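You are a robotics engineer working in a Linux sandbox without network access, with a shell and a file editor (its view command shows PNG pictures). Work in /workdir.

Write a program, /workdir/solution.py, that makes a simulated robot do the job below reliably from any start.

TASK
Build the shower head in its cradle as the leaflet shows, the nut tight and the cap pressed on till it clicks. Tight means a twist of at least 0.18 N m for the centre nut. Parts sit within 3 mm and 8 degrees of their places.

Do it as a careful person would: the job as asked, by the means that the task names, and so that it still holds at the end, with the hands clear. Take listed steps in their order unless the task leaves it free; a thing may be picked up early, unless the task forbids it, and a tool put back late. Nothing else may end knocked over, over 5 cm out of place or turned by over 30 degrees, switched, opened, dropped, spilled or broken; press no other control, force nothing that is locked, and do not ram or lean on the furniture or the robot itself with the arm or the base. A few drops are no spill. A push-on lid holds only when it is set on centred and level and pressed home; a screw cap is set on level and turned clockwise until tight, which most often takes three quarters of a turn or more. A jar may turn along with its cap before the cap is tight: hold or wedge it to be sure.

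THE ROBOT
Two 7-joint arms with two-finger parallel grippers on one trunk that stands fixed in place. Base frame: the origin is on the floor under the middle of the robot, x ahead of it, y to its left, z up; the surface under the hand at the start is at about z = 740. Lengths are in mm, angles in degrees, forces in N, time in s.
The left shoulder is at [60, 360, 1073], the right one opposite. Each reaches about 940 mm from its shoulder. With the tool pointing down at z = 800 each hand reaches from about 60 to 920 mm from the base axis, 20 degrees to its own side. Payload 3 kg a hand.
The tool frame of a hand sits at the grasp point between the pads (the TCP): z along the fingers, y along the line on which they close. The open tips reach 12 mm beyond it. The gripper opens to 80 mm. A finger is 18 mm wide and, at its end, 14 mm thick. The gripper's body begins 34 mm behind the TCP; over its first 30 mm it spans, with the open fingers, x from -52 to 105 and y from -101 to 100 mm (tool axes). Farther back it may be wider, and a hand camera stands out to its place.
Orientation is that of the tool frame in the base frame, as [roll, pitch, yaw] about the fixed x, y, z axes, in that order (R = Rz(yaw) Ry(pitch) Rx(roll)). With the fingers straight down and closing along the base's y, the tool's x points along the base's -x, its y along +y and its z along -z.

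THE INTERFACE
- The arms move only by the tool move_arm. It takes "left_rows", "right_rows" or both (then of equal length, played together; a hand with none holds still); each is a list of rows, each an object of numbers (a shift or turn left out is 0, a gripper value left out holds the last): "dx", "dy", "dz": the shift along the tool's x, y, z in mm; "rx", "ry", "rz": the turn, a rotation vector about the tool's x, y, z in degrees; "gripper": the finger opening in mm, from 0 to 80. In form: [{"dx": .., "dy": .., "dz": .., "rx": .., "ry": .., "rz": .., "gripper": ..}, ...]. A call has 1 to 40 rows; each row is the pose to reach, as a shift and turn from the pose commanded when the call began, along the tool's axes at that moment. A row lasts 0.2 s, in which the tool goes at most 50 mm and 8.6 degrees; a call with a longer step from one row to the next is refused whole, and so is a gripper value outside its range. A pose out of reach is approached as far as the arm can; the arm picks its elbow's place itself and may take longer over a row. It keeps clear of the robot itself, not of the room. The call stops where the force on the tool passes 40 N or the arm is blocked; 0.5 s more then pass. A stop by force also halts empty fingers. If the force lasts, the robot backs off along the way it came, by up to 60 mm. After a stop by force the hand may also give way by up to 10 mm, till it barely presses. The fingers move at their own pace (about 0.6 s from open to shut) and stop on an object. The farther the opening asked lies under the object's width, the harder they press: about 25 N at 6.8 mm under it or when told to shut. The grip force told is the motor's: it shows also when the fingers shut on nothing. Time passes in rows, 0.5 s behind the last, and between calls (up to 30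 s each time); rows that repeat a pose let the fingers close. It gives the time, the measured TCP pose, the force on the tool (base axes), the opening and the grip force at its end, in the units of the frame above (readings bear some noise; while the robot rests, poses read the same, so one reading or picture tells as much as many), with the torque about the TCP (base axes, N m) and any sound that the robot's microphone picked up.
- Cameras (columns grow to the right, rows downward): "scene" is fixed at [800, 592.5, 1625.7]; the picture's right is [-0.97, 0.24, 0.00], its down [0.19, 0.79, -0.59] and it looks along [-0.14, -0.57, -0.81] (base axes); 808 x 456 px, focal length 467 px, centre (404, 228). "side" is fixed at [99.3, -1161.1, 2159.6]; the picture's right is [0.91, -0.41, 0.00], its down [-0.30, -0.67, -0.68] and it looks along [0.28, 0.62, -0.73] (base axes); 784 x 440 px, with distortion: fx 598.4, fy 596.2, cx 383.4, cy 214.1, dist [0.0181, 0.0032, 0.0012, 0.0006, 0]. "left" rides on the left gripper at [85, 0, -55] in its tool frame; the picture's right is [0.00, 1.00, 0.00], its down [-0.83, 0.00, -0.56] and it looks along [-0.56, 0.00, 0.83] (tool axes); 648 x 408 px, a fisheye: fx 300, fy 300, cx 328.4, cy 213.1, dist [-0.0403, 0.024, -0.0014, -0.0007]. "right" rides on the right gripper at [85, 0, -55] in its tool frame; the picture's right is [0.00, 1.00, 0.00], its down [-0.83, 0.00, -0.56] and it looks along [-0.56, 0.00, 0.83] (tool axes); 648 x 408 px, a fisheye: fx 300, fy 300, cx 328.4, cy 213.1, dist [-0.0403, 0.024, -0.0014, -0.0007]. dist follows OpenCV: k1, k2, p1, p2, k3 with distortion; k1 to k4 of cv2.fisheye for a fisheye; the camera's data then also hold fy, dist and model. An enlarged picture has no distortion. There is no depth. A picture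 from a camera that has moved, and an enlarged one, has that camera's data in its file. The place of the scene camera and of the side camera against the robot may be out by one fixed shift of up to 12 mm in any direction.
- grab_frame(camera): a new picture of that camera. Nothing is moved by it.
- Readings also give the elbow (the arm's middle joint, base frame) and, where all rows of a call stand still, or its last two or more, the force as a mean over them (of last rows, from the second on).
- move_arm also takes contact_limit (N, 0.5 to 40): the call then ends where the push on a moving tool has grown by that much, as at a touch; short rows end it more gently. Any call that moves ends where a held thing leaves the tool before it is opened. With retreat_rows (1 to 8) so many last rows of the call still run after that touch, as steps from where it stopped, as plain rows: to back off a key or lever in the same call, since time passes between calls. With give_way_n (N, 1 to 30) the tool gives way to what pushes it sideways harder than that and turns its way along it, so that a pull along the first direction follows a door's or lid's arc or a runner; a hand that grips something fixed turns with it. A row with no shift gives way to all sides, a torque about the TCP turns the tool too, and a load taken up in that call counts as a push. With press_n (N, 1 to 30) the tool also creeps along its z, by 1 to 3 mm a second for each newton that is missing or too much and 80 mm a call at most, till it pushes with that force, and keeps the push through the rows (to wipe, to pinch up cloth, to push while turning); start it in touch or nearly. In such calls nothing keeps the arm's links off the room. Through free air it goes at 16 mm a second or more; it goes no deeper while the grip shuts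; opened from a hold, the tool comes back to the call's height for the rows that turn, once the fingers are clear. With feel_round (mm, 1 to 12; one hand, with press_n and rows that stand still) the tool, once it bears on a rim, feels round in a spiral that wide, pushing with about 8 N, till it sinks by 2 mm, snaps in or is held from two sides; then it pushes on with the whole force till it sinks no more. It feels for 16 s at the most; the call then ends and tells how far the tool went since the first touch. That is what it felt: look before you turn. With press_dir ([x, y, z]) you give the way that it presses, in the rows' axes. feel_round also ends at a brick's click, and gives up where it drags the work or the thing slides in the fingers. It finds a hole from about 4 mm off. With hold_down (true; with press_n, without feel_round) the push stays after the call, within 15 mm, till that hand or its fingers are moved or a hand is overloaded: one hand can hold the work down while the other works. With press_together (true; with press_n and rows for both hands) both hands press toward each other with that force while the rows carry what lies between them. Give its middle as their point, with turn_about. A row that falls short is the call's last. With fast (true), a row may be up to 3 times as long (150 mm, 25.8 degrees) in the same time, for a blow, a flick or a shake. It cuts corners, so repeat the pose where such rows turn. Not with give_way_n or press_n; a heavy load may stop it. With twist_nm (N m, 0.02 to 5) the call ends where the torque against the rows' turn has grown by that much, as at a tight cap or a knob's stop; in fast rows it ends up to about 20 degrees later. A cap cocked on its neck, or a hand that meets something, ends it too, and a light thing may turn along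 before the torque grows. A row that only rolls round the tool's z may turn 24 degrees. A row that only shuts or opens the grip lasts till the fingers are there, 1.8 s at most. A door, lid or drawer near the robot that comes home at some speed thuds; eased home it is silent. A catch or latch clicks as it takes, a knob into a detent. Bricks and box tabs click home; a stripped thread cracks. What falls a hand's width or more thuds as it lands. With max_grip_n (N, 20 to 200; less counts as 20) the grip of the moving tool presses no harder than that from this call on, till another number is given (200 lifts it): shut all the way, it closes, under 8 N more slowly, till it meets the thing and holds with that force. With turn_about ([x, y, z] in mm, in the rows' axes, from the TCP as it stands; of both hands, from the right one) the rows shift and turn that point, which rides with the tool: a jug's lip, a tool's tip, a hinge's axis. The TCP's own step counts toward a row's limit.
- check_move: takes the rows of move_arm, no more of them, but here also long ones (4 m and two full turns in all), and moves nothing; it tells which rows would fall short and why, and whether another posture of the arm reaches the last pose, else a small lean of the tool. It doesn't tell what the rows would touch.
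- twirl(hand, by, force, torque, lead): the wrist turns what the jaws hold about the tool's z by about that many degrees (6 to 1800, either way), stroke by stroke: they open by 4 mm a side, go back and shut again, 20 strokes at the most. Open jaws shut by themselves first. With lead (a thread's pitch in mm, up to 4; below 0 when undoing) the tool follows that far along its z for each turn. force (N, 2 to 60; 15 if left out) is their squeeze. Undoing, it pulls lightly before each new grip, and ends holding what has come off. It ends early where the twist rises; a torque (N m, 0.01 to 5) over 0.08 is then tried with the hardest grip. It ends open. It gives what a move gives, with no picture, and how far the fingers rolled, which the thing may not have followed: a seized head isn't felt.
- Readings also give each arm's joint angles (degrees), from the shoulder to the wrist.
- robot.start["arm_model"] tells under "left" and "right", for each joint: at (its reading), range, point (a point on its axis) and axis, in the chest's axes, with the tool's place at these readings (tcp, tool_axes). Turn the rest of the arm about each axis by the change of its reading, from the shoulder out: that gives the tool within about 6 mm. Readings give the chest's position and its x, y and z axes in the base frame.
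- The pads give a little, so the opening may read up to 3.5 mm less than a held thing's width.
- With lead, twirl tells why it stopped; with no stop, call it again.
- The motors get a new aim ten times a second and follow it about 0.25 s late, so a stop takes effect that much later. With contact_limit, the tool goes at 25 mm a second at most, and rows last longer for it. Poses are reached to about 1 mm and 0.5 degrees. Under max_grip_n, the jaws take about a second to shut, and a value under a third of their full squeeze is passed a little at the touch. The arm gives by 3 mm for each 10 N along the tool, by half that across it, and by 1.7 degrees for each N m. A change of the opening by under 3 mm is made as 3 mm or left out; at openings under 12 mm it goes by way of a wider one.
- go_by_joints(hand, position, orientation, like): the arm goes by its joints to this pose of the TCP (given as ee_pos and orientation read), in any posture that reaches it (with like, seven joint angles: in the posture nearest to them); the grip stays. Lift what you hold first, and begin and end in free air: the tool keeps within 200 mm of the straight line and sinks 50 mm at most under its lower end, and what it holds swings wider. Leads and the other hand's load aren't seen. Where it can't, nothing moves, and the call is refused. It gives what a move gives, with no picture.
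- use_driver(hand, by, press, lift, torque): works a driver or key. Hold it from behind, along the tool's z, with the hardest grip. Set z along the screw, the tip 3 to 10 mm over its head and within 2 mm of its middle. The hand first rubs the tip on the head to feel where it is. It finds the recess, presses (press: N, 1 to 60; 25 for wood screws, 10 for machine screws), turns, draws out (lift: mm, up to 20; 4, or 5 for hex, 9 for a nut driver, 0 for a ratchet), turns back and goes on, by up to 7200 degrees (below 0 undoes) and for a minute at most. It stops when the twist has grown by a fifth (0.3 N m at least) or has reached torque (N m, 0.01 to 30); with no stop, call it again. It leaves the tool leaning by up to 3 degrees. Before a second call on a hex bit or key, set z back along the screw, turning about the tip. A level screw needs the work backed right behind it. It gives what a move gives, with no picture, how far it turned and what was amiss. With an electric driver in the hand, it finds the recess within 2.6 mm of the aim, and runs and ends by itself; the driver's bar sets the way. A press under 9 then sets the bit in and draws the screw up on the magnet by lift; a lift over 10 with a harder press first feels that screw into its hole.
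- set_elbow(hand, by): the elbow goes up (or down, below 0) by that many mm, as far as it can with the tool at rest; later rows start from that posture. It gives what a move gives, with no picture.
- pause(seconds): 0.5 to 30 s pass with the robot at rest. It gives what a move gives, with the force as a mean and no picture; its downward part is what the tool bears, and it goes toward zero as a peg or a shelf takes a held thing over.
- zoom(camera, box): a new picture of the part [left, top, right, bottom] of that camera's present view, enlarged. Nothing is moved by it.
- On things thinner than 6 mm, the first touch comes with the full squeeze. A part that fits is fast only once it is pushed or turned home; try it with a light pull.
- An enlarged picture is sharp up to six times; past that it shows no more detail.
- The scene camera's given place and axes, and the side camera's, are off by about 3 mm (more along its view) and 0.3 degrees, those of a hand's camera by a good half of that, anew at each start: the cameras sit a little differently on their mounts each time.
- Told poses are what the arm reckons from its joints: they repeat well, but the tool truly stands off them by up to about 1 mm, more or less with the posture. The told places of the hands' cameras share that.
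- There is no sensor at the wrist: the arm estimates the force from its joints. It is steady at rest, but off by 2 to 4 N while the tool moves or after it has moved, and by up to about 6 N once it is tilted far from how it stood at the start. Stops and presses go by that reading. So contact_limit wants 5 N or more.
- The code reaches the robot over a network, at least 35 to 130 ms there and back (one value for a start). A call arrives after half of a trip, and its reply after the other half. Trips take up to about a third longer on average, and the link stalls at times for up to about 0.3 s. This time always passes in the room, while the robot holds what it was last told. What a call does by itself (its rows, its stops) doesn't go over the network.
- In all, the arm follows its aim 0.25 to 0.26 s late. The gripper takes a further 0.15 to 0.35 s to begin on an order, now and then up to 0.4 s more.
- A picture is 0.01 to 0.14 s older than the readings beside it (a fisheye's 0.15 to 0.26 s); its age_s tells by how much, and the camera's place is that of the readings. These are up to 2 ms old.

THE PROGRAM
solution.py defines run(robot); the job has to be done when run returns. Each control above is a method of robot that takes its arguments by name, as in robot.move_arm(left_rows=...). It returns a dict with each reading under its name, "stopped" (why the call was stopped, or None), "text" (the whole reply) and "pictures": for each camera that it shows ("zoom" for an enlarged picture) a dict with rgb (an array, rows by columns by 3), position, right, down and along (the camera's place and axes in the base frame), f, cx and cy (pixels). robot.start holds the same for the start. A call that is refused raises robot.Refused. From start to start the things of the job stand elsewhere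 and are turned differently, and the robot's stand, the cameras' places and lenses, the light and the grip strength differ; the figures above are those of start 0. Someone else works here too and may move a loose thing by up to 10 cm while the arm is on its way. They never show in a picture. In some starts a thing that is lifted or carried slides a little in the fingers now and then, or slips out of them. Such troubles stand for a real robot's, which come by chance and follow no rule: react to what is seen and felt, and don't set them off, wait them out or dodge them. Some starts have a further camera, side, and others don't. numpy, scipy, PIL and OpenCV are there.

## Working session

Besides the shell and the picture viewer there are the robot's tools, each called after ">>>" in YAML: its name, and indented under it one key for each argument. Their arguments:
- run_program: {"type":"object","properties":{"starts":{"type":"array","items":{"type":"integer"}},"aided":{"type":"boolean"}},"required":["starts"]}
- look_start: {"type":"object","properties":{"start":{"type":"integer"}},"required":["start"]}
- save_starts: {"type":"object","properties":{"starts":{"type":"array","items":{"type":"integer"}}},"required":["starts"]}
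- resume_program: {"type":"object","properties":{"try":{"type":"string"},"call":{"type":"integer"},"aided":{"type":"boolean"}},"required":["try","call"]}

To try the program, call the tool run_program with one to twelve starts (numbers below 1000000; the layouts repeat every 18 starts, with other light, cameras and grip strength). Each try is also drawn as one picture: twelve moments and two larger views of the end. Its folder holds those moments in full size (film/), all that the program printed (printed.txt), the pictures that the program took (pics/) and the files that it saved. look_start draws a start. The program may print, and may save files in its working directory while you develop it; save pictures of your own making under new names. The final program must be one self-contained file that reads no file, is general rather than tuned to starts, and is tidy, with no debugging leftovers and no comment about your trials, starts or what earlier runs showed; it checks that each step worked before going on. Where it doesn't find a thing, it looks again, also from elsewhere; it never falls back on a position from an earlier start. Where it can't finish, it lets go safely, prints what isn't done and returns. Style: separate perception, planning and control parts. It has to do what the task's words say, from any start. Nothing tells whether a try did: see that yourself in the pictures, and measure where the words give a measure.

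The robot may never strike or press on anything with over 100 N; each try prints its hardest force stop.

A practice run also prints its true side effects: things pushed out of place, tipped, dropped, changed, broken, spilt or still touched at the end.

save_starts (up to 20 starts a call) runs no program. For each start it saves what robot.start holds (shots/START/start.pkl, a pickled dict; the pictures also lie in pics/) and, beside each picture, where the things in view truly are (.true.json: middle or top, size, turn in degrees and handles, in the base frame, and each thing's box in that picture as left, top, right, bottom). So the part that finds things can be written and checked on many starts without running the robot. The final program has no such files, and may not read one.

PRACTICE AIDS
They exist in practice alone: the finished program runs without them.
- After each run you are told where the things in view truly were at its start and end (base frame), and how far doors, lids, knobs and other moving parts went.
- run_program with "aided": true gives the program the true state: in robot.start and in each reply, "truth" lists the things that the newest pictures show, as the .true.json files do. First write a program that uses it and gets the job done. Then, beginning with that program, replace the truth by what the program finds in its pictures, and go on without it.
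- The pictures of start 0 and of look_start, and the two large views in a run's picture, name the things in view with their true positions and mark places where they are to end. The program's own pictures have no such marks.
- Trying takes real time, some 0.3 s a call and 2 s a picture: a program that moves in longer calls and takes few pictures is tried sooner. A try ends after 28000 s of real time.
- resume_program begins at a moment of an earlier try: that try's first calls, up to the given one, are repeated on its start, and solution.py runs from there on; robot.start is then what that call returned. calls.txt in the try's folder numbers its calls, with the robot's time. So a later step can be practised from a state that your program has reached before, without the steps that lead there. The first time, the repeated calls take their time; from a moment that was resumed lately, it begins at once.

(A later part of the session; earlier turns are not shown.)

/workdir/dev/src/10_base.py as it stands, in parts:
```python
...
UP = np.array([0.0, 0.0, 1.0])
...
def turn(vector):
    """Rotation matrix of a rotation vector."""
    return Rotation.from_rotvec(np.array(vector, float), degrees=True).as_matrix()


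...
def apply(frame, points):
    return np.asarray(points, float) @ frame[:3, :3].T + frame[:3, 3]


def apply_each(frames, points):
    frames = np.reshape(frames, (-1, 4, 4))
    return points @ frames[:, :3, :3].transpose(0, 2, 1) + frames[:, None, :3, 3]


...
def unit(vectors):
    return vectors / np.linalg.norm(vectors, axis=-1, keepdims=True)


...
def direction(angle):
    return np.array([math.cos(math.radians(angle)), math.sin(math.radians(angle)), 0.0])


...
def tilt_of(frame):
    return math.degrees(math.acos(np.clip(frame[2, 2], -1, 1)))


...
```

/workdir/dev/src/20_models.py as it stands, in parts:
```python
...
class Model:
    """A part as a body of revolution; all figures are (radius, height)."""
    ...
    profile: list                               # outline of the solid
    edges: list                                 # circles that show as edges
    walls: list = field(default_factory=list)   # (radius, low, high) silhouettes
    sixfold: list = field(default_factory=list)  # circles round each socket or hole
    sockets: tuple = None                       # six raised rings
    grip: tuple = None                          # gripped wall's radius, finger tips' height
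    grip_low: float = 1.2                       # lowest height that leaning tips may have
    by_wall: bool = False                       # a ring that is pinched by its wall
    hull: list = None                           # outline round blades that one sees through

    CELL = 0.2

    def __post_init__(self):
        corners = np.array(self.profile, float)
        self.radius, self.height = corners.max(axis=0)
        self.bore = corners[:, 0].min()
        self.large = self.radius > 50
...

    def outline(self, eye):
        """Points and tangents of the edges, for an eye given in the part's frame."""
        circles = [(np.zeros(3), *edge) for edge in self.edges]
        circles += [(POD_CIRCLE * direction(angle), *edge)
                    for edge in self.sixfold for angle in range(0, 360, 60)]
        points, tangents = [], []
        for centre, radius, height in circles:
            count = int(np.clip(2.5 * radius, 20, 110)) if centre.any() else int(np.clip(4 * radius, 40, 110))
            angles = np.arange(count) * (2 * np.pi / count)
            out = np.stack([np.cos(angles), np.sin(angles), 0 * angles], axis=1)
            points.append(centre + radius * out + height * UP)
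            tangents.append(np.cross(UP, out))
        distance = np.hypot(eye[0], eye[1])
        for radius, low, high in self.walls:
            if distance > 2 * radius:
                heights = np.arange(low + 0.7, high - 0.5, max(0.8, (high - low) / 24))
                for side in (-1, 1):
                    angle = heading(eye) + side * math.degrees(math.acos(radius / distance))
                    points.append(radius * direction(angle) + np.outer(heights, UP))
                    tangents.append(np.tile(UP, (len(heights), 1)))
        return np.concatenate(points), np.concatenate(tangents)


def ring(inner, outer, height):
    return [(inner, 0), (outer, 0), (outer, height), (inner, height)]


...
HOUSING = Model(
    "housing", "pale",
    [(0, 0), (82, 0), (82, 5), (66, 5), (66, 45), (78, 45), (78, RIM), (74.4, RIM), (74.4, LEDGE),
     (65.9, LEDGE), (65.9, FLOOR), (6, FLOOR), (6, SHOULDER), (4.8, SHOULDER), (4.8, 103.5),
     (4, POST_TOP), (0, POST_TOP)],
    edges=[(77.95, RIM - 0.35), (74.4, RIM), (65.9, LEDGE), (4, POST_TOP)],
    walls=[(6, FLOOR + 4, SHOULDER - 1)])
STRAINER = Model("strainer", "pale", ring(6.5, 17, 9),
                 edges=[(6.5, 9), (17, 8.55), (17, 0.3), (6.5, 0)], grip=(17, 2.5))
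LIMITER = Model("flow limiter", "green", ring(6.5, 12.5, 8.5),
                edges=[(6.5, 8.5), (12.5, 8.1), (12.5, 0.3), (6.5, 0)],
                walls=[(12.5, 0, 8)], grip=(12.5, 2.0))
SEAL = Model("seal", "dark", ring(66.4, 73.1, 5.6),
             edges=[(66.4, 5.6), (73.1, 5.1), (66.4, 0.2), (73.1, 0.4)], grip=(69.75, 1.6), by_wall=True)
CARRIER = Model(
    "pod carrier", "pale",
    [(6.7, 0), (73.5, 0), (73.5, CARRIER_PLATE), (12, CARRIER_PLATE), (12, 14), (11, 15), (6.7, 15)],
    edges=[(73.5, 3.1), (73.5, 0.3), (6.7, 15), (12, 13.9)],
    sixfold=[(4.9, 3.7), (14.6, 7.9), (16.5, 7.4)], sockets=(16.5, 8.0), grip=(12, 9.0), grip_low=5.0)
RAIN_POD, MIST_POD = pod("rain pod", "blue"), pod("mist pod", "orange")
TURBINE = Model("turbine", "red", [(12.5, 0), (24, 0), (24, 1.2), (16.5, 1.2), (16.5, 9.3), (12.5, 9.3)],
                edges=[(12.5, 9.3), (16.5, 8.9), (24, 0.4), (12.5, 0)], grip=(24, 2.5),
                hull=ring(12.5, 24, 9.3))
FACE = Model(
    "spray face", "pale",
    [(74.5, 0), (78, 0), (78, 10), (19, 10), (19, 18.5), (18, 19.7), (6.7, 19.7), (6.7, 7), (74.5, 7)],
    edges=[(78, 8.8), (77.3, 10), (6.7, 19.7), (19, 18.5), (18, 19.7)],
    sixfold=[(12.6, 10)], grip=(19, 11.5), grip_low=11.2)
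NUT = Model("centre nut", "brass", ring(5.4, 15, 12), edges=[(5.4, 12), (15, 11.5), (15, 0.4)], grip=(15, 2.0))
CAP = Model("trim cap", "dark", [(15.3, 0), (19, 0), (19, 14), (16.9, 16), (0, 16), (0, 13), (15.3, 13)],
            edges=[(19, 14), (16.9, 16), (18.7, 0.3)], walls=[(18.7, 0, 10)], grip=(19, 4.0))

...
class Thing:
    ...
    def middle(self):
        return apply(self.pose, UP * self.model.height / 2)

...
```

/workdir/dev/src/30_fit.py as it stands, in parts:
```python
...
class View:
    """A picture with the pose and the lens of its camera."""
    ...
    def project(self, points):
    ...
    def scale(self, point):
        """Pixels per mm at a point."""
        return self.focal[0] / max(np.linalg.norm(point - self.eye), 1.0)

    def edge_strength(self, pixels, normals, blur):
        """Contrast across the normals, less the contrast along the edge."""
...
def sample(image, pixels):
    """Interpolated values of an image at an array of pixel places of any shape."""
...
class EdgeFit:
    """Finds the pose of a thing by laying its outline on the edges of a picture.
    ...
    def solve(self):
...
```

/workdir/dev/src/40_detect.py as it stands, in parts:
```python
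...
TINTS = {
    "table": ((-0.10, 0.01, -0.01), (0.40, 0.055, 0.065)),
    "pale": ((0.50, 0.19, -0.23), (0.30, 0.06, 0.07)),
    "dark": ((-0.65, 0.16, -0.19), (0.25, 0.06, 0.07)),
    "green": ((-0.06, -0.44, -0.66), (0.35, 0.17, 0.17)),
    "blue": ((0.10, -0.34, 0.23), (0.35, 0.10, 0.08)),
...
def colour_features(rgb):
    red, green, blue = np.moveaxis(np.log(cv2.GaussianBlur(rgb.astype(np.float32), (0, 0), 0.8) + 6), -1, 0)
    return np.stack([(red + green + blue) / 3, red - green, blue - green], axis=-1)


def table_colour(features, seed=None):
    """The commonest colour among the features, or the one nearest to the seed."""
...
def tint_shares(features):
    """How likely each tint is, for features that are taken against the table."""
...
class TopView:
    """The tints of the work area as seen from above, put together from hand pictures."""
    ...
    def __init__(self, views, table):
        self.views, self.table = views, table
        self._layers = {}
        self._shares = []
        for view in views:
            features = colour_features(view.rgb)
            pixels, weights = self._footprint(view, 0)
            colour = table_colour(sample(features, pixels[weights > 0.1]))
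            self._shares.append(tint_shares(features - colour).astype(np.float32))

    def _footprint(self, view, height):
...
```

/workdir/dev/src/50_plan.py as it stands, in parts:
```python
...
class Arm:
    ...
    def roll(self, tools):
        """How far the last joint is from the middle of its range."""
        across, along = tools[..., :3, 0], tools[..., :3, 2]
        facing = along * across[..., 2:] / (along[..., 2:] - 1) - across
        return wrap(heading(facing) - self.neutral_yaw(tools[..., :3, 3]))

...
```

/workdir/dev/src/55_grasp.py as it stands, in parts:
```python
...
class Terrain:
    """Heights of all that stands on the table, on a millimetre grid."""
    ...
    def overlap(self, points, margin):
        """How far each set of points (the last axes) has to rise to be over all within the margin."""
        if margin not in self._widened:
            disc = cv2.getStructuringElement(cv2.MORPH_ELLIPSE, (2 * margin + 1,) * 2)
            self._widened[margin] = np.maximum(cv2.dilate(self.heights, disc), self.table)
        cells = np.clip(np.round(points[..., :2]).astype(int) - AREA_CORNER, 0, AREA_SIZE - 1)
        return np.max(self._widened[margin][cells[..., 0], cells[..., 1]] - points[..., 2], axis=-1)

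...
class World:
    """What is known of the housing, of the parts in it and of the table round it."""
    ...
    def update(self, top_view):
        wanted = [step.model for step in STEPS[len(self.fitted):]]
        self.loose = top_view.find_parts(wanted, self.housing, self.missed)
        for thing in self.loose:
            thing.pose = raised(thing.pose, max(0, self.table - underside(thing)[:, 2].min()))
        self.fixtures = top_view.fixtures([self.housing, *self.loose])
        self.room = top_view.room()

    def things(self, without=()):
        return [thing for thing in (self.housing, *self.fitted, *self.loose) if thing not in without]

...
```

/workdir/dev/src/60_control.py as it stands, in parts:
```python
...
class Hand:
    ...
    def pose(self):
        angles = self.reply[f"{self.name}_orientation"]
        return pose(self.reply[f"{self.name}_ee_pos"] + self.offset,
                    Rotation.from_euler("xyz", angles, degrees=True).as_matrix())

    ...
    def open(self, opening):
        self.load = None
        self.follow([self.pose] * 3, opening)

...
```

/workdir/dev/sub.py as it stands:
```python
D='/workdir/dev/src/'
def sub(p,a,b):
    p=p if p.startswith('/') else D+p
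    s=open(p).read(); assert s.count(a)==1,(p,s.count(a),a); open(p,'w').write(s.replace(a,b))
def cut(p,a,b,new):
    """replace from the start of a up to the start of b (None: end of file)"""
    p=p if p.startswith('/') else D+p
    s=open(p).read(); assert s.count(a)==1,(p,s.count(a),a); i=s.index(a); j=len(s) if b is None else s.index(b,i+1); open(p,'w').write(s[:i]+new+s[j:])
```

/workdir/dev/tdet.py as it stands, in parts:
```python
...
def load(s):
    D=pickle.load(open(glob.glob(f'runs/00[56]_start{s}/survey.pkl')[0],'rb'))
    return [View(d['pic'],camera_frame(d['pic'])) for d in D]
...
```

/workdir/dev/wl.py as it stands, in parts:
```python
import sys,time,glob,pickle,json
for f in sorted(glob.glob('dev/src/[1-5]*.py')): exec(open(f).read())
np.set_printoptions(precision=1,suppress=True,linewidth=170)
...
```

View /workdir/view/drops.png

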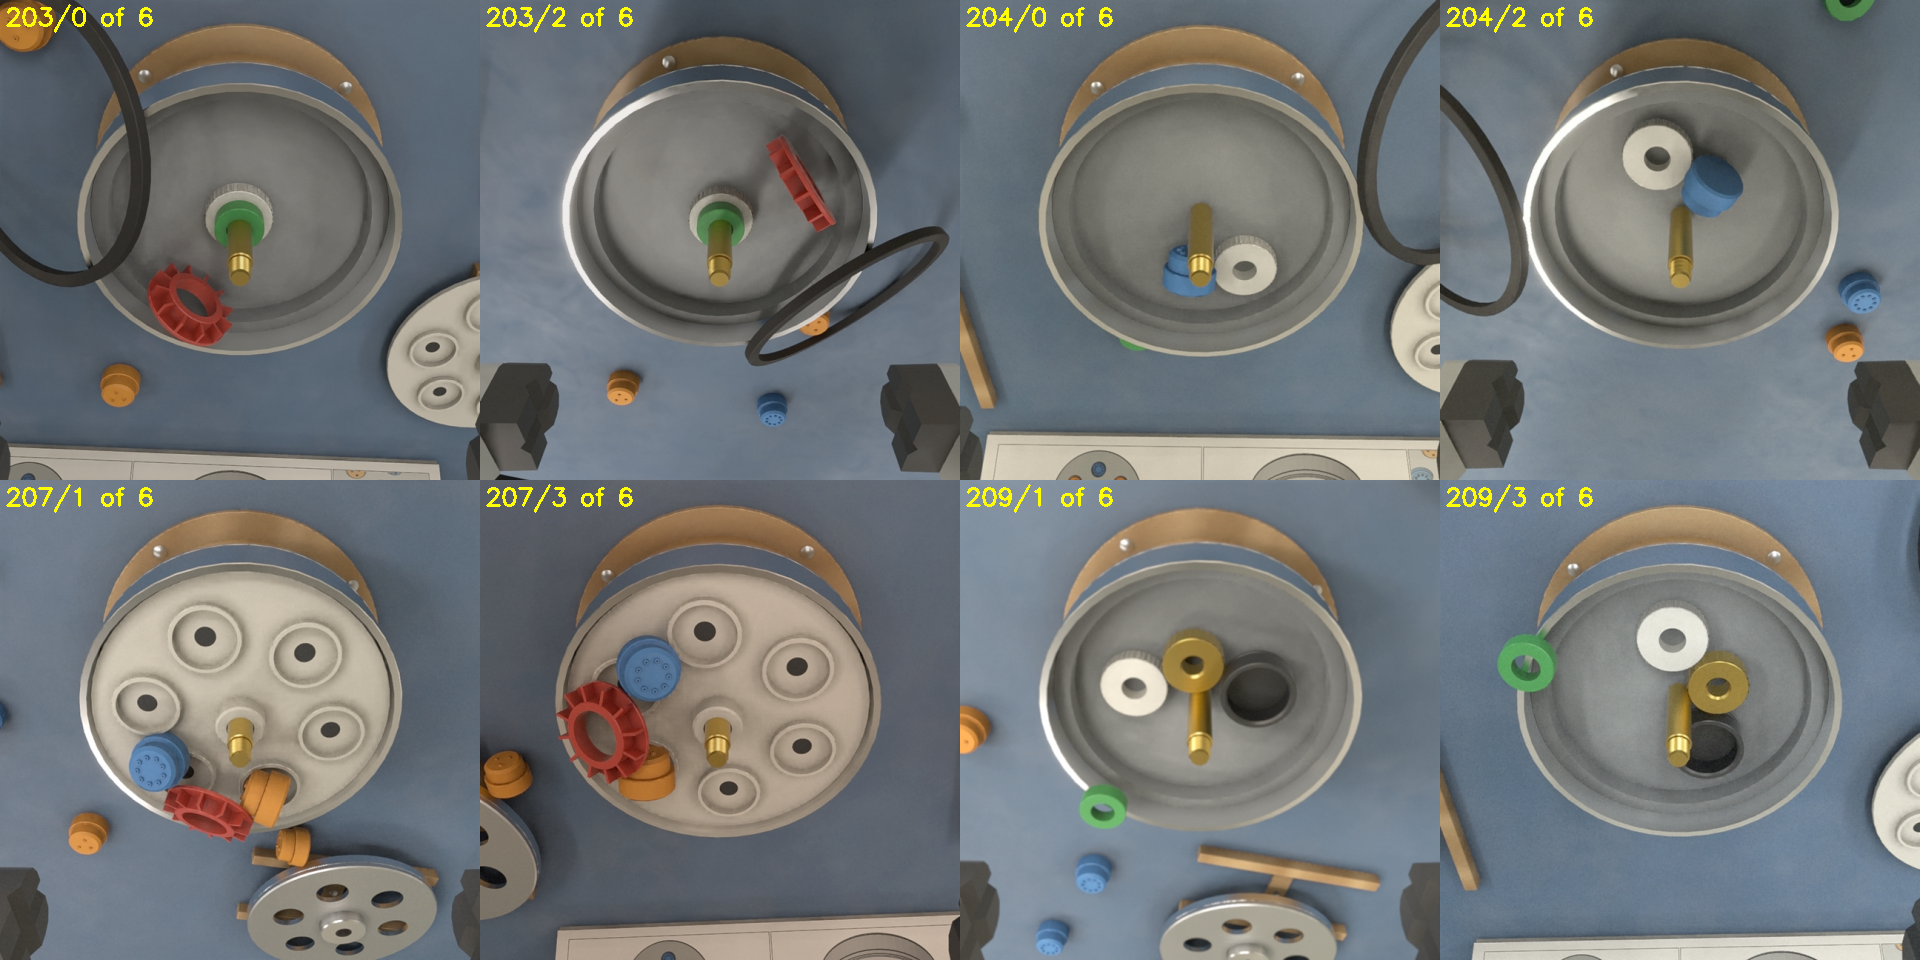

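```bash
cd /workdir; cat > dev/src/45_stray.py <<'E'


class Hunt:
    """Finds a dropped part in several pictures, whichever way up it has come to rest.

    `rest` tells, for sets of points, how far they have to rise to lie on what is under them.
    """
    TILTS = [(0, 50), (60, 125), (150, 180)]

    def __init__(self, views, model, table_tint, known, rest):
        self.views, self.model, self.known, self.rest = views, model, known, rest
        self.random = np.random.default_rng(0)
        self.surface = model.surface() - UP * model.height / 2
        self.filling = self.surface[::len(self.surface) // 40 + 1] * (1 if model.by_wall else 0.85)
        points, tangents = model.outline(UP)
        chosen = slice(None, None, len(points) // 90 + 1)
        self.edges, self.tangents = points[chosen] - UP * model.height / 2, tangents[chosen]
        self.tints = [self._unexplained_tint(view, table_tint) for view in views]

    def _unexplained_tint(self, view, table_tint):
        features = colour_features(view.rgb)
        shares = tint_shares(features - table_colour(features.reshape(-1, 3), table_tint))
        share = np.float32(shares[..., list(TINTS).index(self.model.tint)])
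        for thing in self.known:
            if thing.model.tint == self.model.tint and not thing.model.by_wall:
                pixels = view.project(apply(thing.pose, thing.model.surface()))
                cv2.fillConvexPoly(share, cv2.convexHull(np.int32(np.clip(pixels, -2000, 2000))), 0.5)
        return share

    def _resting(self, places, rotations):
        """Poses of the part's middle."""
        frames = np.tile(np.eye(4), (len(places), 1, 1))
        frames[:, :3, :3], frames[:, :2, 3] = rotations, places
        frames[:, 2, 3] = self.rest(apply_each(frames, self.surface))
        return frames

    def _scores(self, frames, doubt):
        scores = 0
        for view, tint in zip(self.views, self.tints):
            pixels, ahead = (view.project(apply_each(frames, self.edges + step * self.tangents)) for step in (0, 0.1))
            normals = unit(ahead - pixels + 1e-9)[..., ::-1] * [1, -1]
            blur = np.clip(0.5 * doubt * view.scale(frames[0, :3, 3]), 1, 6)
            strength = view.edge_strength(pixels, normals, round(blur))
            scores += np.mean(strength / (strength + 0.02), axis=1)
            scores += 0.5 * sample(tint, view.project(apply_each(frames, self.filling))).mean(axis=1)
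        return scores

    def _search(self, centre, reach, tilts, count=6000):
        """The best of many poses, bred through ever smaller changes."""
        random = self.random
        angles = Rotation.from_euler("ZYZ", random.uniform([0, tilts[0], 0], [360, tilts[1], 60], (count, 3)), True)
        places = centre[:2] + reach * np.sqrt(random.random((count, 1))) * unit(random.normal(size=(count, 2)))
        frames = self._resting(places, angles.as_matrix())
        for doubt in np.array([4, 3, 2.2, 1.6, 1.1, 0.8, 0.6]) * (1.5 if self.model.large else 1):
            best = frames[np.argsort(-self._scores(frames, doubt))[:60]]
            frames = np.repeat(best, 20, axis=0)
            changes = random.normal(0, 0.6 * doubt, (len(frames), 5))
            changes[::20] = 0
            frames = self._resting(frames[:, :2, 3] + changes[:, 3:],
                                   turn(np.degrees(changes[:, :3] / self.model.radius)) @ frames[:, :3, :3])
        return frames[0] @ pose(-UP * self.model.height / 2)

    def find(self, centre, reach):
        """The part, if it shows within reach of the centre."""
        swing = math.degrees(1.5 / self.model.radius)
        results = []
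        for tilts in self.TILTS[:1 if self.model.large else 2 if self.model.reversible else 3]:
            part, supports = Thing(self.model, self._search(centre, reach, tilts)), []
            for view in self.views:
                fit = EdgeFit(view, part, (1, 1, 1.5, swing, swing, 2 * bool(self.model.sixfold)), self.known).solve()
                part = Thing(self.model, fit.pose)
                supports.append(fit.support)
            results.append((np.mean(supports), part))
        support, part = max(results, key=lambda result: result[0])
        self.results = results
        return part if support > 0.6 else None
E
PYTHONPATH=dev python3 - <<'E'
from sub import *
sub('20_models.py','''    hull: list = None ''','''    reversible: bool = False                    # the same either way up
    hull: list = None ''')
sub('20_models.py','''    def outline(self, eye):''','''    def surface(self):
        """Points all over the part."""
        corners = np.array(self.hull or self.profile, float)
        stations = [station for start, end in zip(corners, np.roll(corners, 1, axis=0))
                    for station in np.linspace(start, end, math.ceil(abs(end - start)[0] / 9) + 1, endpoint=False)]
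        return np.array([radius * direction(angle) + height * UP for radius, height in stations
                         for angle in np.linspace(0, 360, math.ceil(0.7 * radius), endpoint=False)])

    def outline(self, eye):''')
sub('20_models.py','''(6.5, 0)], grip=(17, 2.5))''','''(6.5, 0)], grip=(17, 2.5), reversible=True)''')
sub('20_models.py','''grip=(12.5, 2.0))''','''grip=(12.5, 2.0), reversible=True)''')
sub('20_models.py','''NUT = Model("centre nut", "brass", ring(5.4, 15, 12), edges=[(5.4, 12), (15, 11.5), (15, 0.4)], grip=(15, 2.0))''',
'''NUT = Model("centre nut", "brass", ring(5.4, 15, 12),
            edges=[(5.4, 12), (15, 11.5), (15, 0.4)], grip=(15, 2.0), reversible=True)''')
sub('20_models.py','''edges=[(19, 14), (16.9, 16), (18.7, 0.3)], walls''','''edges=[(19, 14), (16.9, 16), (18.7, 0.3), (15.5, 0)], walls''')
E
cat > dev/thunt.py <<'E'
import sys,time,glob,pickle,json,re
for f in sorted(glob.glob('dev/src/[1-5]*.py')): exec(open(f).read())
np.set_printoptions(precision=1,suppress=True,linewidth=170)
MODELS={m.name:m for m in (STRAINER,LIMITER,SEAL,CARRIER,RAIN_POD,MIST_POD,TURBINE,FACE,NUT,CAP)}
def mk(v): return View(dict(rgb=v['rgb'],f=v['f'],fy=v['fy'],cx=v['cx'],cy=v['cy'],model=v['model'],dist=v['dist']),v['frame'])
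CASES={201:[('rain pod',625,-30,799,0),('mist pod',None),('trim cap',None)],
202:[('strainer',607,-116,793,0),('flow limiter',635,-111,793,0),('centre nut',626,-64,795,0),('turbine',None)],
203:[('seal',619,-102,786,37),('turbine',693,-23,813,88),('pod carrier',None),('centre nut',None)],
204:[('seal',613,36,782,40),('strainer',682,-78,793,0),('rain pod',677,-107,802,105)],
205:[('pod carrier',718,115,792,45),('mist pod',647,-26,799,0),('strainer',None),('seal',None)],
206:[('pod carrier',714,240,756,7),('spray face',None),('mist pod',None),('trim cap',None)],
207:[('rain pod',613,-75,825,21),('mist pod',669,-88,824,104),('turbine',642,-104,827,32),('spray face',None)],
209:[('strainer',616,-1,793,0),('flow limiter',612,-65,819,0),('centre nut',642,20,795,0),('trim cap',677,14,797,180)]}
for s in [int(a) for a in sys.argv[1:]] or CASES:
    D=pickle.load(open('runs/028_start%d/drop.pkl'%s,'rb'))
    w=World(Thing(HOUSING,D['h'])); w.fitted=[Thing(MODELS[n],p) for n,p in D['fitted']]
    sv=[mk(v) for v in D['views'] if v['kind']=='survey']
    tv=TopView(sv,w.table); w.update(tv)
    for c in CASES[s]:
        m=MODELS[c[0]]
        V=[mk(v) for v in D['views'] if v['kind']==('whole' if m.large else 'zoom')][:3]
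        t=time.time()
        known=[x for x in w.things() if not (m.large and x.model is m)]
        ter=Terrain(w.table,w.fixtures,known)
        H=Hunt(V,m,tv.tint,known,lambda p:ter.overlap(p,1))
        p=H.find(w.housing.middle,HOUSING.radius+m.radius*m.large)
        print(s,c,'%.1fs'%(time.time()-t),'|',' ; '.join('%.2f %s t%.0f'%(a,b.middle,tilt_of(b.pose)) for a,b in H.results),'' if p is None else 'FOUND',flush=True)
E
PYTHONPATH=dev python3 - <<'E'
from sub import *
sub('40_detect.py','''        self._shares = []
        for view in views:
            features = colour_features(view.rgb)
            pixels, weights = self._footprint(view, 0)
            colour = table_colour(sample(features, pixels[weights > 0.1]))
            self._shares.append(tint_shares(features - colour).astype(np.float32))
''','''        self._shares, colours = [], []
        for view in views:
            features = colour_features(view.rgb)
            pixels, weights = self._footprint(view, 0)
            colours.append(table_colour(sample(features, pixels[weights > 0.1])))
            self._shares.append(tint_shares(features - colours[-1]).astype(np.float32))
        self.tint = np.median(colours, axis=0)      # of the table top
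''')
E
(OMP_NUM_THREADS=1 python3 dev/thunt.py 201 202 203 204 > /tmp/a.txt 2>&1 &  OMP_NUM_THREADS=1 python3 dev/thunt.py 205 206 207 209 > /tmp/b.txt 2>&1; wait); cat /tmp/a.txt /tmp/b.txt
```

```text
Traceback (most recent call last):
  File "/workdir/dev/thunt.py", line 25, in <module>
    H=Hunt(V,m,tv.tint,known,lambda p:ter.overlap(p,1))
  File "<string>", line 18, in __init__
  File "<string>", line 27, in _unexplained_tint
cv2.error: OpenCV(4.12.0) :-1: error: (-5:Bad argument) in function 'fillConvexPoly'
> Overload resolution failed:
>  - Layout of the output array img is incompatible with cv::Mat
>  - Expected Ptr<cv::UMat> for argument 'img'

Traceback (most recent call last):
  File "/workdir/dev/thunt.py", line 25, in <module>
    H=Hunt(V,m,tv.tint,known,lambda p:ter.overlap(p,1))
  File "<string>", line 18, in __init__
  File "<string>", line 27, in _unexplained_tint
cv2.error: OpenCV(4.12.0) :-1: error: (-5:Bad argument) in function 'fillConvexPoly'
> Overload resolution failed:
>  - Layout of the output array img is incompatible with cv::Mat
>  - Expected Ptr<cv::UMat> for argument 'img'
```

```bash
cd /workdir; PYTHONPATH=dev python3 - <<'E'
from sub import *
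sub('45_stray.py','''share = np.float32(shares[..., list(TINTS).index(self.model.tint)])''','''share = shares[..., list(TINTS).index(self.model.tint)].astype(np.float32)''')
E
(OMP_NUM_THREADS=1 python3 dev/thunt.py 201 202 203 204 > /tmp/a.txt 2>&1 &  OMP_NUM_THREADS=1 python3 dev/thunt.py 205 206 207 209 > /tmp/b.txt 2>&1; wait); cat /tmp/a.txt /tmp/b.txt
```

```text
201 ('rain pod', 625, -30, 799, 0) 2.8s | 0.88 [625.3 -29.9 800.6] t2 ; 0.49 [624.8 -29.7 801.7] t134 ; 0.62 [627.4 -29.4 798.9] t157 FOUND
201 ('mist pod', None) 2.9s | 0.87 [625.2 -29.9 800.4] t2 ; 0.30 [655.2 -67.8 824. ] t64 ; 0.20 [658.  -62.5 821.6] t127 FOUND
201 ('trim cap', None) 3.1s | 0.34 [602.5 -33.7 815.7] t66 ; 0.42 [606.3 -33.7 822.2] t130 ; 0.40 [605.3 -32.9 822.1] t130 
202 ('strainer', 607, -116, 793, 0) 2.2s | 0.78 [ 606.6 -115.5  793.6] t0 ; 0.45 [ 597.6 -113.   819.3] t133 FOUND
202 ('flow limiter', 635, -111, 793, 0) 1.8s | 0.84 [ 635.3 -110.8  792.8] t4 ; 0.64 [ 636.3 -110.4  794.3] t4 FOUND
202 ('centre nut', 626, -64, 795, 0) 2.0s | 0.94 [626.3 -63.8 794.7] t2 ; 0.84 [625.9 -63.7 794.4] t179 FOUND
202 ('turbine', None) 3.2s | 0.41 [ 597.7 -113.3  821.4] t43 ; 0.38 [ 600.4 -109.9  822. ] t123 ; 0.36 [627.7 -64.5 801.6] t154 
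203 ('seal', 619, -102, 786, 37) 1.7s | 0.81 [ 619.3 -101.1  785.2] t37 FOUND
203 ('turbine', 693, -23, 813, 88) 3.4s | 0.79 [692.8 -21.4 812.7] t85 ; 0.79 [693.2 -21.3 814. ] t86 ; 0.25 [693.8 -23.9 819.2] t165 FOUND
203 ('pod carrier', None) 2.2s | 0.34 [652.1 -25.  870.4] t48 
203 ('centre nut', None) 2.1s | 0.58 [623.7 -64.3 829.1] t49 ; 0.60 [623.6 -64.1 829.3] t49 FOUND
204 ('seal', 613, 36, 782, 40) 1.7s | 0.86 [612.2  37.2 782.3] t30 FOUND
204 ('strainer', 682, -78, 793, 0) 2.1s | 0.93 [681.3 -77.6 793.3] t0 ; 0.40 [ 619.8 -141.9  812. ] t127 FOUND
204 ('rain pod', 677, -107, 802, 105) 2.6s | 0.40 [ 675.7 -106.3  803. ] t40 ; 0.77 [ 675.6 -106.4  802.4] t106 ; 0.48 [ 678.9 -106.8  798.6] t176 FOUND
205 ('pod carrier', 718, 115, 792, 45) 2.1s | 0.21 [672.6 126.6 819.1] t50 
205 ('mist pod', 647, -26, 799, 0) 2.6s | 0.88 [647.5 -26.3 800.4] t2 ; 0.46 [647.7 -26.3 801.3] t119 ; 0.59 [650.  -25.4 798.7] t153 FOUND
205 ('strainer', None) 2.0s | 0.48 [699.4  79.4 817.4] t38 ; 0.36 [626.  -45.2 811.4] t131 
205 ('seal', None) 1.7s | 0.54 [647.9   1.3 819.2] t2 
206 ('pod carrier', 714, 240, 756, 7) 2.0s | 0.82 [713.8 240.7 756.5] t7 FOUND
206 ('spray face', None) 2.2s | 0.72 [700.7 -75.5 758.5] t5 FOUND
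206 ('mist pod', None) 2.8s | 0.34 [704.9  67.8 817. ] t41 ; 0.31 [659.8  37.1 817.4] t54 ; 0.27 [706.8  70.3 818.1] t126 
206 ('trim cap', None) 2.9s | 0.41 [698.   68.2 825.5] t50 ; 0.50 [656.3  41.7 823.2] t55 ; 0.39 [673.1  48.9 821.9] t136 
207 ('rain pod', 613, -75, 825, 21) 2.6s | 0.86 [613.2 -75.5 825.4] t21 ; 0.86 [613.3 -75.4 825.5] t21 ; 0.77 [614.2 -76.6 821.5] t160 FOUND
207 ('mist pod', 669, -88, 824, 104) 2.8s | 0.36 [671.9 -86.4 829.7] t21 ; 0.62 [669.1 -87.6 825.4] t105 ; 0.51 [672.9 -86.4 826.5] t154 FOUND
207 ('turbine', 642, -104, 827, 32) 3.2s | 0.86 [ 642.4 -103.6  828.3] t31 ; 0.84 [ 642.4 -103.5  828.3] t31 ; 0.48 [ 641.8 -104.   827.6] t148 FOUND
207 ('spray face', None) 2.2s | 0.27 [ 726.5 -200.1  803. ] t38 
209 ('strainer', 616, -1, 793, 0) 2.2s | 0.89 [615.2  -0.7 793.6] t0 ; 0.77 [616.   -0.5 794.5] t179 FOUND
209 ('flow limiter', 612, -65, 819, 0) 1.8s | 0.89 [611.3 -65.7 819.2] t1 ; 0.88 [611.3 -65.7 819.1] t1 FOUND
209 ('centre nut', 642, 20, 795, 0) 2.1s | 0.73 [641.2  20.4 794.6] t1 ; 0.71 [641.3  20.5 795. ] t1 FOUND
209 ('trim cap', 677, 14, 797, 180) 2.8s | 0.69 [677.3  13.6 799.6] t0 ; 0.67 [677.1  13.5 797.9] t179 ; 0.68 [677.2  13.5 798.1] t178 FOUND
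```

```bash
cd /workdir; grep "TRUE.*carrier" runs/028_start205/log.txt | tail -1; grep "TRUE.*seal" runs/028_start204/log.txt | tail -1; PYTHONPATH=dev python3 - <<'E'
from sub import *
sub('45_stray.py','''    def _search(self, centre, reach, tilts, count=6000):
        """The best of many poses, bred through ever smaller changes."""
        random = self.random
''','''    def _search(self, centre, reach, tilts):
        """The best of many poses, bred through ever smaller changes."""
        random, count = self.random, 2000 + int(reach ** 2)
''')
sub('45_stray.py','''            scores += 0.5 * sample(tint, view.project(apply_each(frames, self.filling))).mean(axis=1)
        return scores
''','''        return scores / len(self.views) + 0.5 * self._tint_match(frames)

    def _tint_match(self, frames):
        return np.mean([sample(tint, view.project(apply_each(frames, self.filling)))
                        for view, tint in zip(self.views, self.tints)], axis=(0, 2))
''')
sub('45_stray.py','for view, tint in zip(self.views, self.tints):\n            pixels','for view in self.views:\n            pixels')
cut('45_stray.py','    def find(self',None,'''    def find(self, centre, reach):
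        """The part, if it shows within reach of the centre."""
        model, results = self.model, []
        doubt = np.array([1, 1, 1.5, 80 / model.radius, 80 / model.radius, 2 * bool(model.sixfold)])
        for tilts in self.TILTS[:1 if model.large else 2 if model.reversible else 3]:
            part = Thing(model, self._search(centre, reach, tilts))
            for view in self.views:
                part.pose = EdgeFit(view, part, doubt, self.known).solve().pose
            fits = [EdgeFit(view, part, doubt * [0.4, 0.4, 0.1, 0.2, 0.2, 0.2], self.known).solve() for view in self.views]
            results.append((np.mean([fit.support for fit in fits]), part, self._tint_match(part.pose @ pose(UP * model.height / 2))[0]))
        support, part, tint = max(results, key=lambda result: result[0])
        self.results = results
        return part if support > 0.55 and tint > 0.35 else None
''')
sub('45_stray.py','[(0, 50), (60, 125)','[(0, 55), (60, 125)')
sub('/workdir/dev/thunt.py',"'%.2f %s t%.0f'%(a,b.middle,tilt_of(b.pose)) for a,b in","'%.2f/%.2f %s t%.0f'%(a,c,b.middle.round().astype(int),tilt_of(b.pose)) for a,b,c in")
E
(OMP_NUM_THREADS=1 python3 dev/thunt.py 201 202 203 204 > /tmp/a.txt 2>&1 &  OMP_NUM_THREADS=1 python3 dev/thunt.py 205 206 207 209 > /tmp/b.txt 2>&1; wait); cat /tmp/a.txt /tmp/b.txt
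```

```text
   TRUE #73 pod carrier [718.0, 115.0, 792.0] yaw -87.0 tilt 29
   TRUE #71 rubber seal [613.0, 36.0, 782.0] yaw -95.0 tilt 30
201 ('rain pod', 625, -30, 799, 0) 3.3s | 0.88/0.98 [625 -30 801] t2 ; 0.55/0.95 [627 -30 798] t157 ; 0.54/0.96 [627 -30 798] t157 FOUND
201 ('mist pod', None) 3.4s | 0.87/0.00 [625 -30 800] t2 ; 0.30/0.11 [654 -63 818] t53 ; 0.54/0.00 [627 -29 799] t157 
201 ('trim cap', None) 3.7s | 0.36/0.68 [605 -35 816] t60 ; 0.39/0.58 [605 -32 822] t131 ; 0.39/0.57 [606 -33 822] t130 
202 ('strainer', 607, -116, 793, 0) 2.6s | 0.76/0.50 [ 607 -115  794] t0 ; 0.37/0.50 [ 595 -116  817] t139 FOUND
202 ('flow limiter', 635, -111, 793, 0) 2.1s | 0.82/0.76 [ 635 -111  793] t3 ; 0.84/0.77 [ 635 -111  793] t177 FOUND
202 ('centre nut', 626, -64, 795, 0) 2.6s | 0.95/0.88 [626 -64 795] t2 ; 0.95/0.88 [626 -64 795] t2 FOUND
202 ('turbine', None) 4.1s | 0.41/0.01 [ 598 -109  821] t45 ; 0.37/0.01 [ 598 -109  821] t45 ; 0.30/0.01 [628 -65 801] t155 
203 ('seal', 619, -102, 786, 37) 3.5s | 0.80/0.70 [ 619 -101  785] t37 FOUND
203 ('turbine', 693, -23, 813, 88) 3.8s | 0.77/0.93 [694 -20 813] t86 ; 0.78/0.94 [693 -21 814] t86 ; 0.22/0.70 [698 -23 817] t155 FOUND
203 ('pod carrier', None) 4.5s | 0.29/0.37 [642 -23 863] t50 
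203 ('centre nut', None) 2.3s | 0.45/0.03 [623 -64 830] t48 ; 0.46/0.03 [623 -64 829] t48 
204 ('seal', 613, 36, 782, 40) 3.4s | 0.85/0.66 [612  37 782] t30 FOUND
204 ('strainer', 682, -78, 793, 0) 2.4s | 0.91/0.50 [681 -78 793] t0 ; 0.89/0.50 [682 -78 794] t179 FOUND
204 ('rain pod', 677, -107, 802, 105) 3.2s | 0.37/0.80 [ 676 -106  804] t43 ; 0.79/0.85 [ 676 -106  802] t106 ; 0.50/0.84 [ 679 -107  799] t177 FOUND
205 ('pod carrier', 718, 115, 792, 45) 4.8s | 0.20/0.77 [673 115 822] t41 
205 ('mist pod', 647, -26, 799, 0) 3.3s | 0.89/0.90 [647 -26 800] t1 ; 0.49/0.83 [648 -26 796] t149 ; 0.61/0.83 [649 -25 796] t173 FOUND
205 ('strainer', None) 2.6s | 0.28/0.89 [702  81 823] t30 ; 0.30/0.85 [693  81 822] t139 
205 ('seal', None) 3.8s | 0.50/0.50 [648   1 819] t1 
206 ('pod carrier', 714, 240, 756, 7) 4.8s | 0.80/0.91 [714 241 757] t6 FOUND
206 ('spray face', None) 4.8s | 0.36/0.83 [698 -74 760] t6 
206 ('mist pod', None) 3.4s | 0.30/0.00 [659  38 818] t53 ; 0.23/0.00 [703  68 819] t126 ; 0.23/0.00 [707  70 818] t126 
206 ('trim cap', None) 3.5s | 0.38/0.77 [648  42 823] t54 ; 0.35/0.83 [673  49 822] t136 ; 0.29/0.77 [697  63 825] t119 
207 ('rain pod', 613, -75, 825, 21) 3.1s | 0.86/0.99 [613 -75 825] t21 ; 0.86/0.99 [613 -75 825] t21 ; 0.53/0.97 [615 -76 824] t153 FOUND
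207 ('mist pod', 669, -88, 824, 104) 3.2s | 0.33/0.88 [672 -86 830] t20 ; 0.59/0.88 [670 -87 826] t104 ; 0.45/0.89 [674 -86 828] t163 FOUND
207 ('turbine', 642, -104, 827, 32) 3.6s | 0.85/0.92 [ 642 -104  828] t31 ; 0.86/0.93 [ 642 -104  828] t31 ; 0.48/0.94 [ 642 -104  828] t148 FOUND
207 ('spray face', None) 4.7s | 0.12/0.65 [ 742 -192  809] t46 
209 ('strainer', 616, -1, 793, 0) 2.4s | 0.87/0.50 [615  -1 794] t0 ; 0.85/0.50 [616   0 795] t179 FOUND
209 ('flow limiter', 612, -65, 819, 0) 2.1s | 0.87/0.95 [611 -66 819] t1 ; 0.87/0.96 [611 -66 819] t1 FOUND
209 ('centre nut', 642, 20, 795, 0) 2.3s | 0.73/0.88 [641  20 795] t1 ; 0.84/0.86 [642  20 795] t179 FOUND
209 ('trim cap', 677, 14, 797, 180) 3.4s | 0.68/0.84 [677  14 800] t0 ; 0.69/0.82 [677  14 798] t178 ; 0.70/0.83 [677  13 798] t178 FOUND
```

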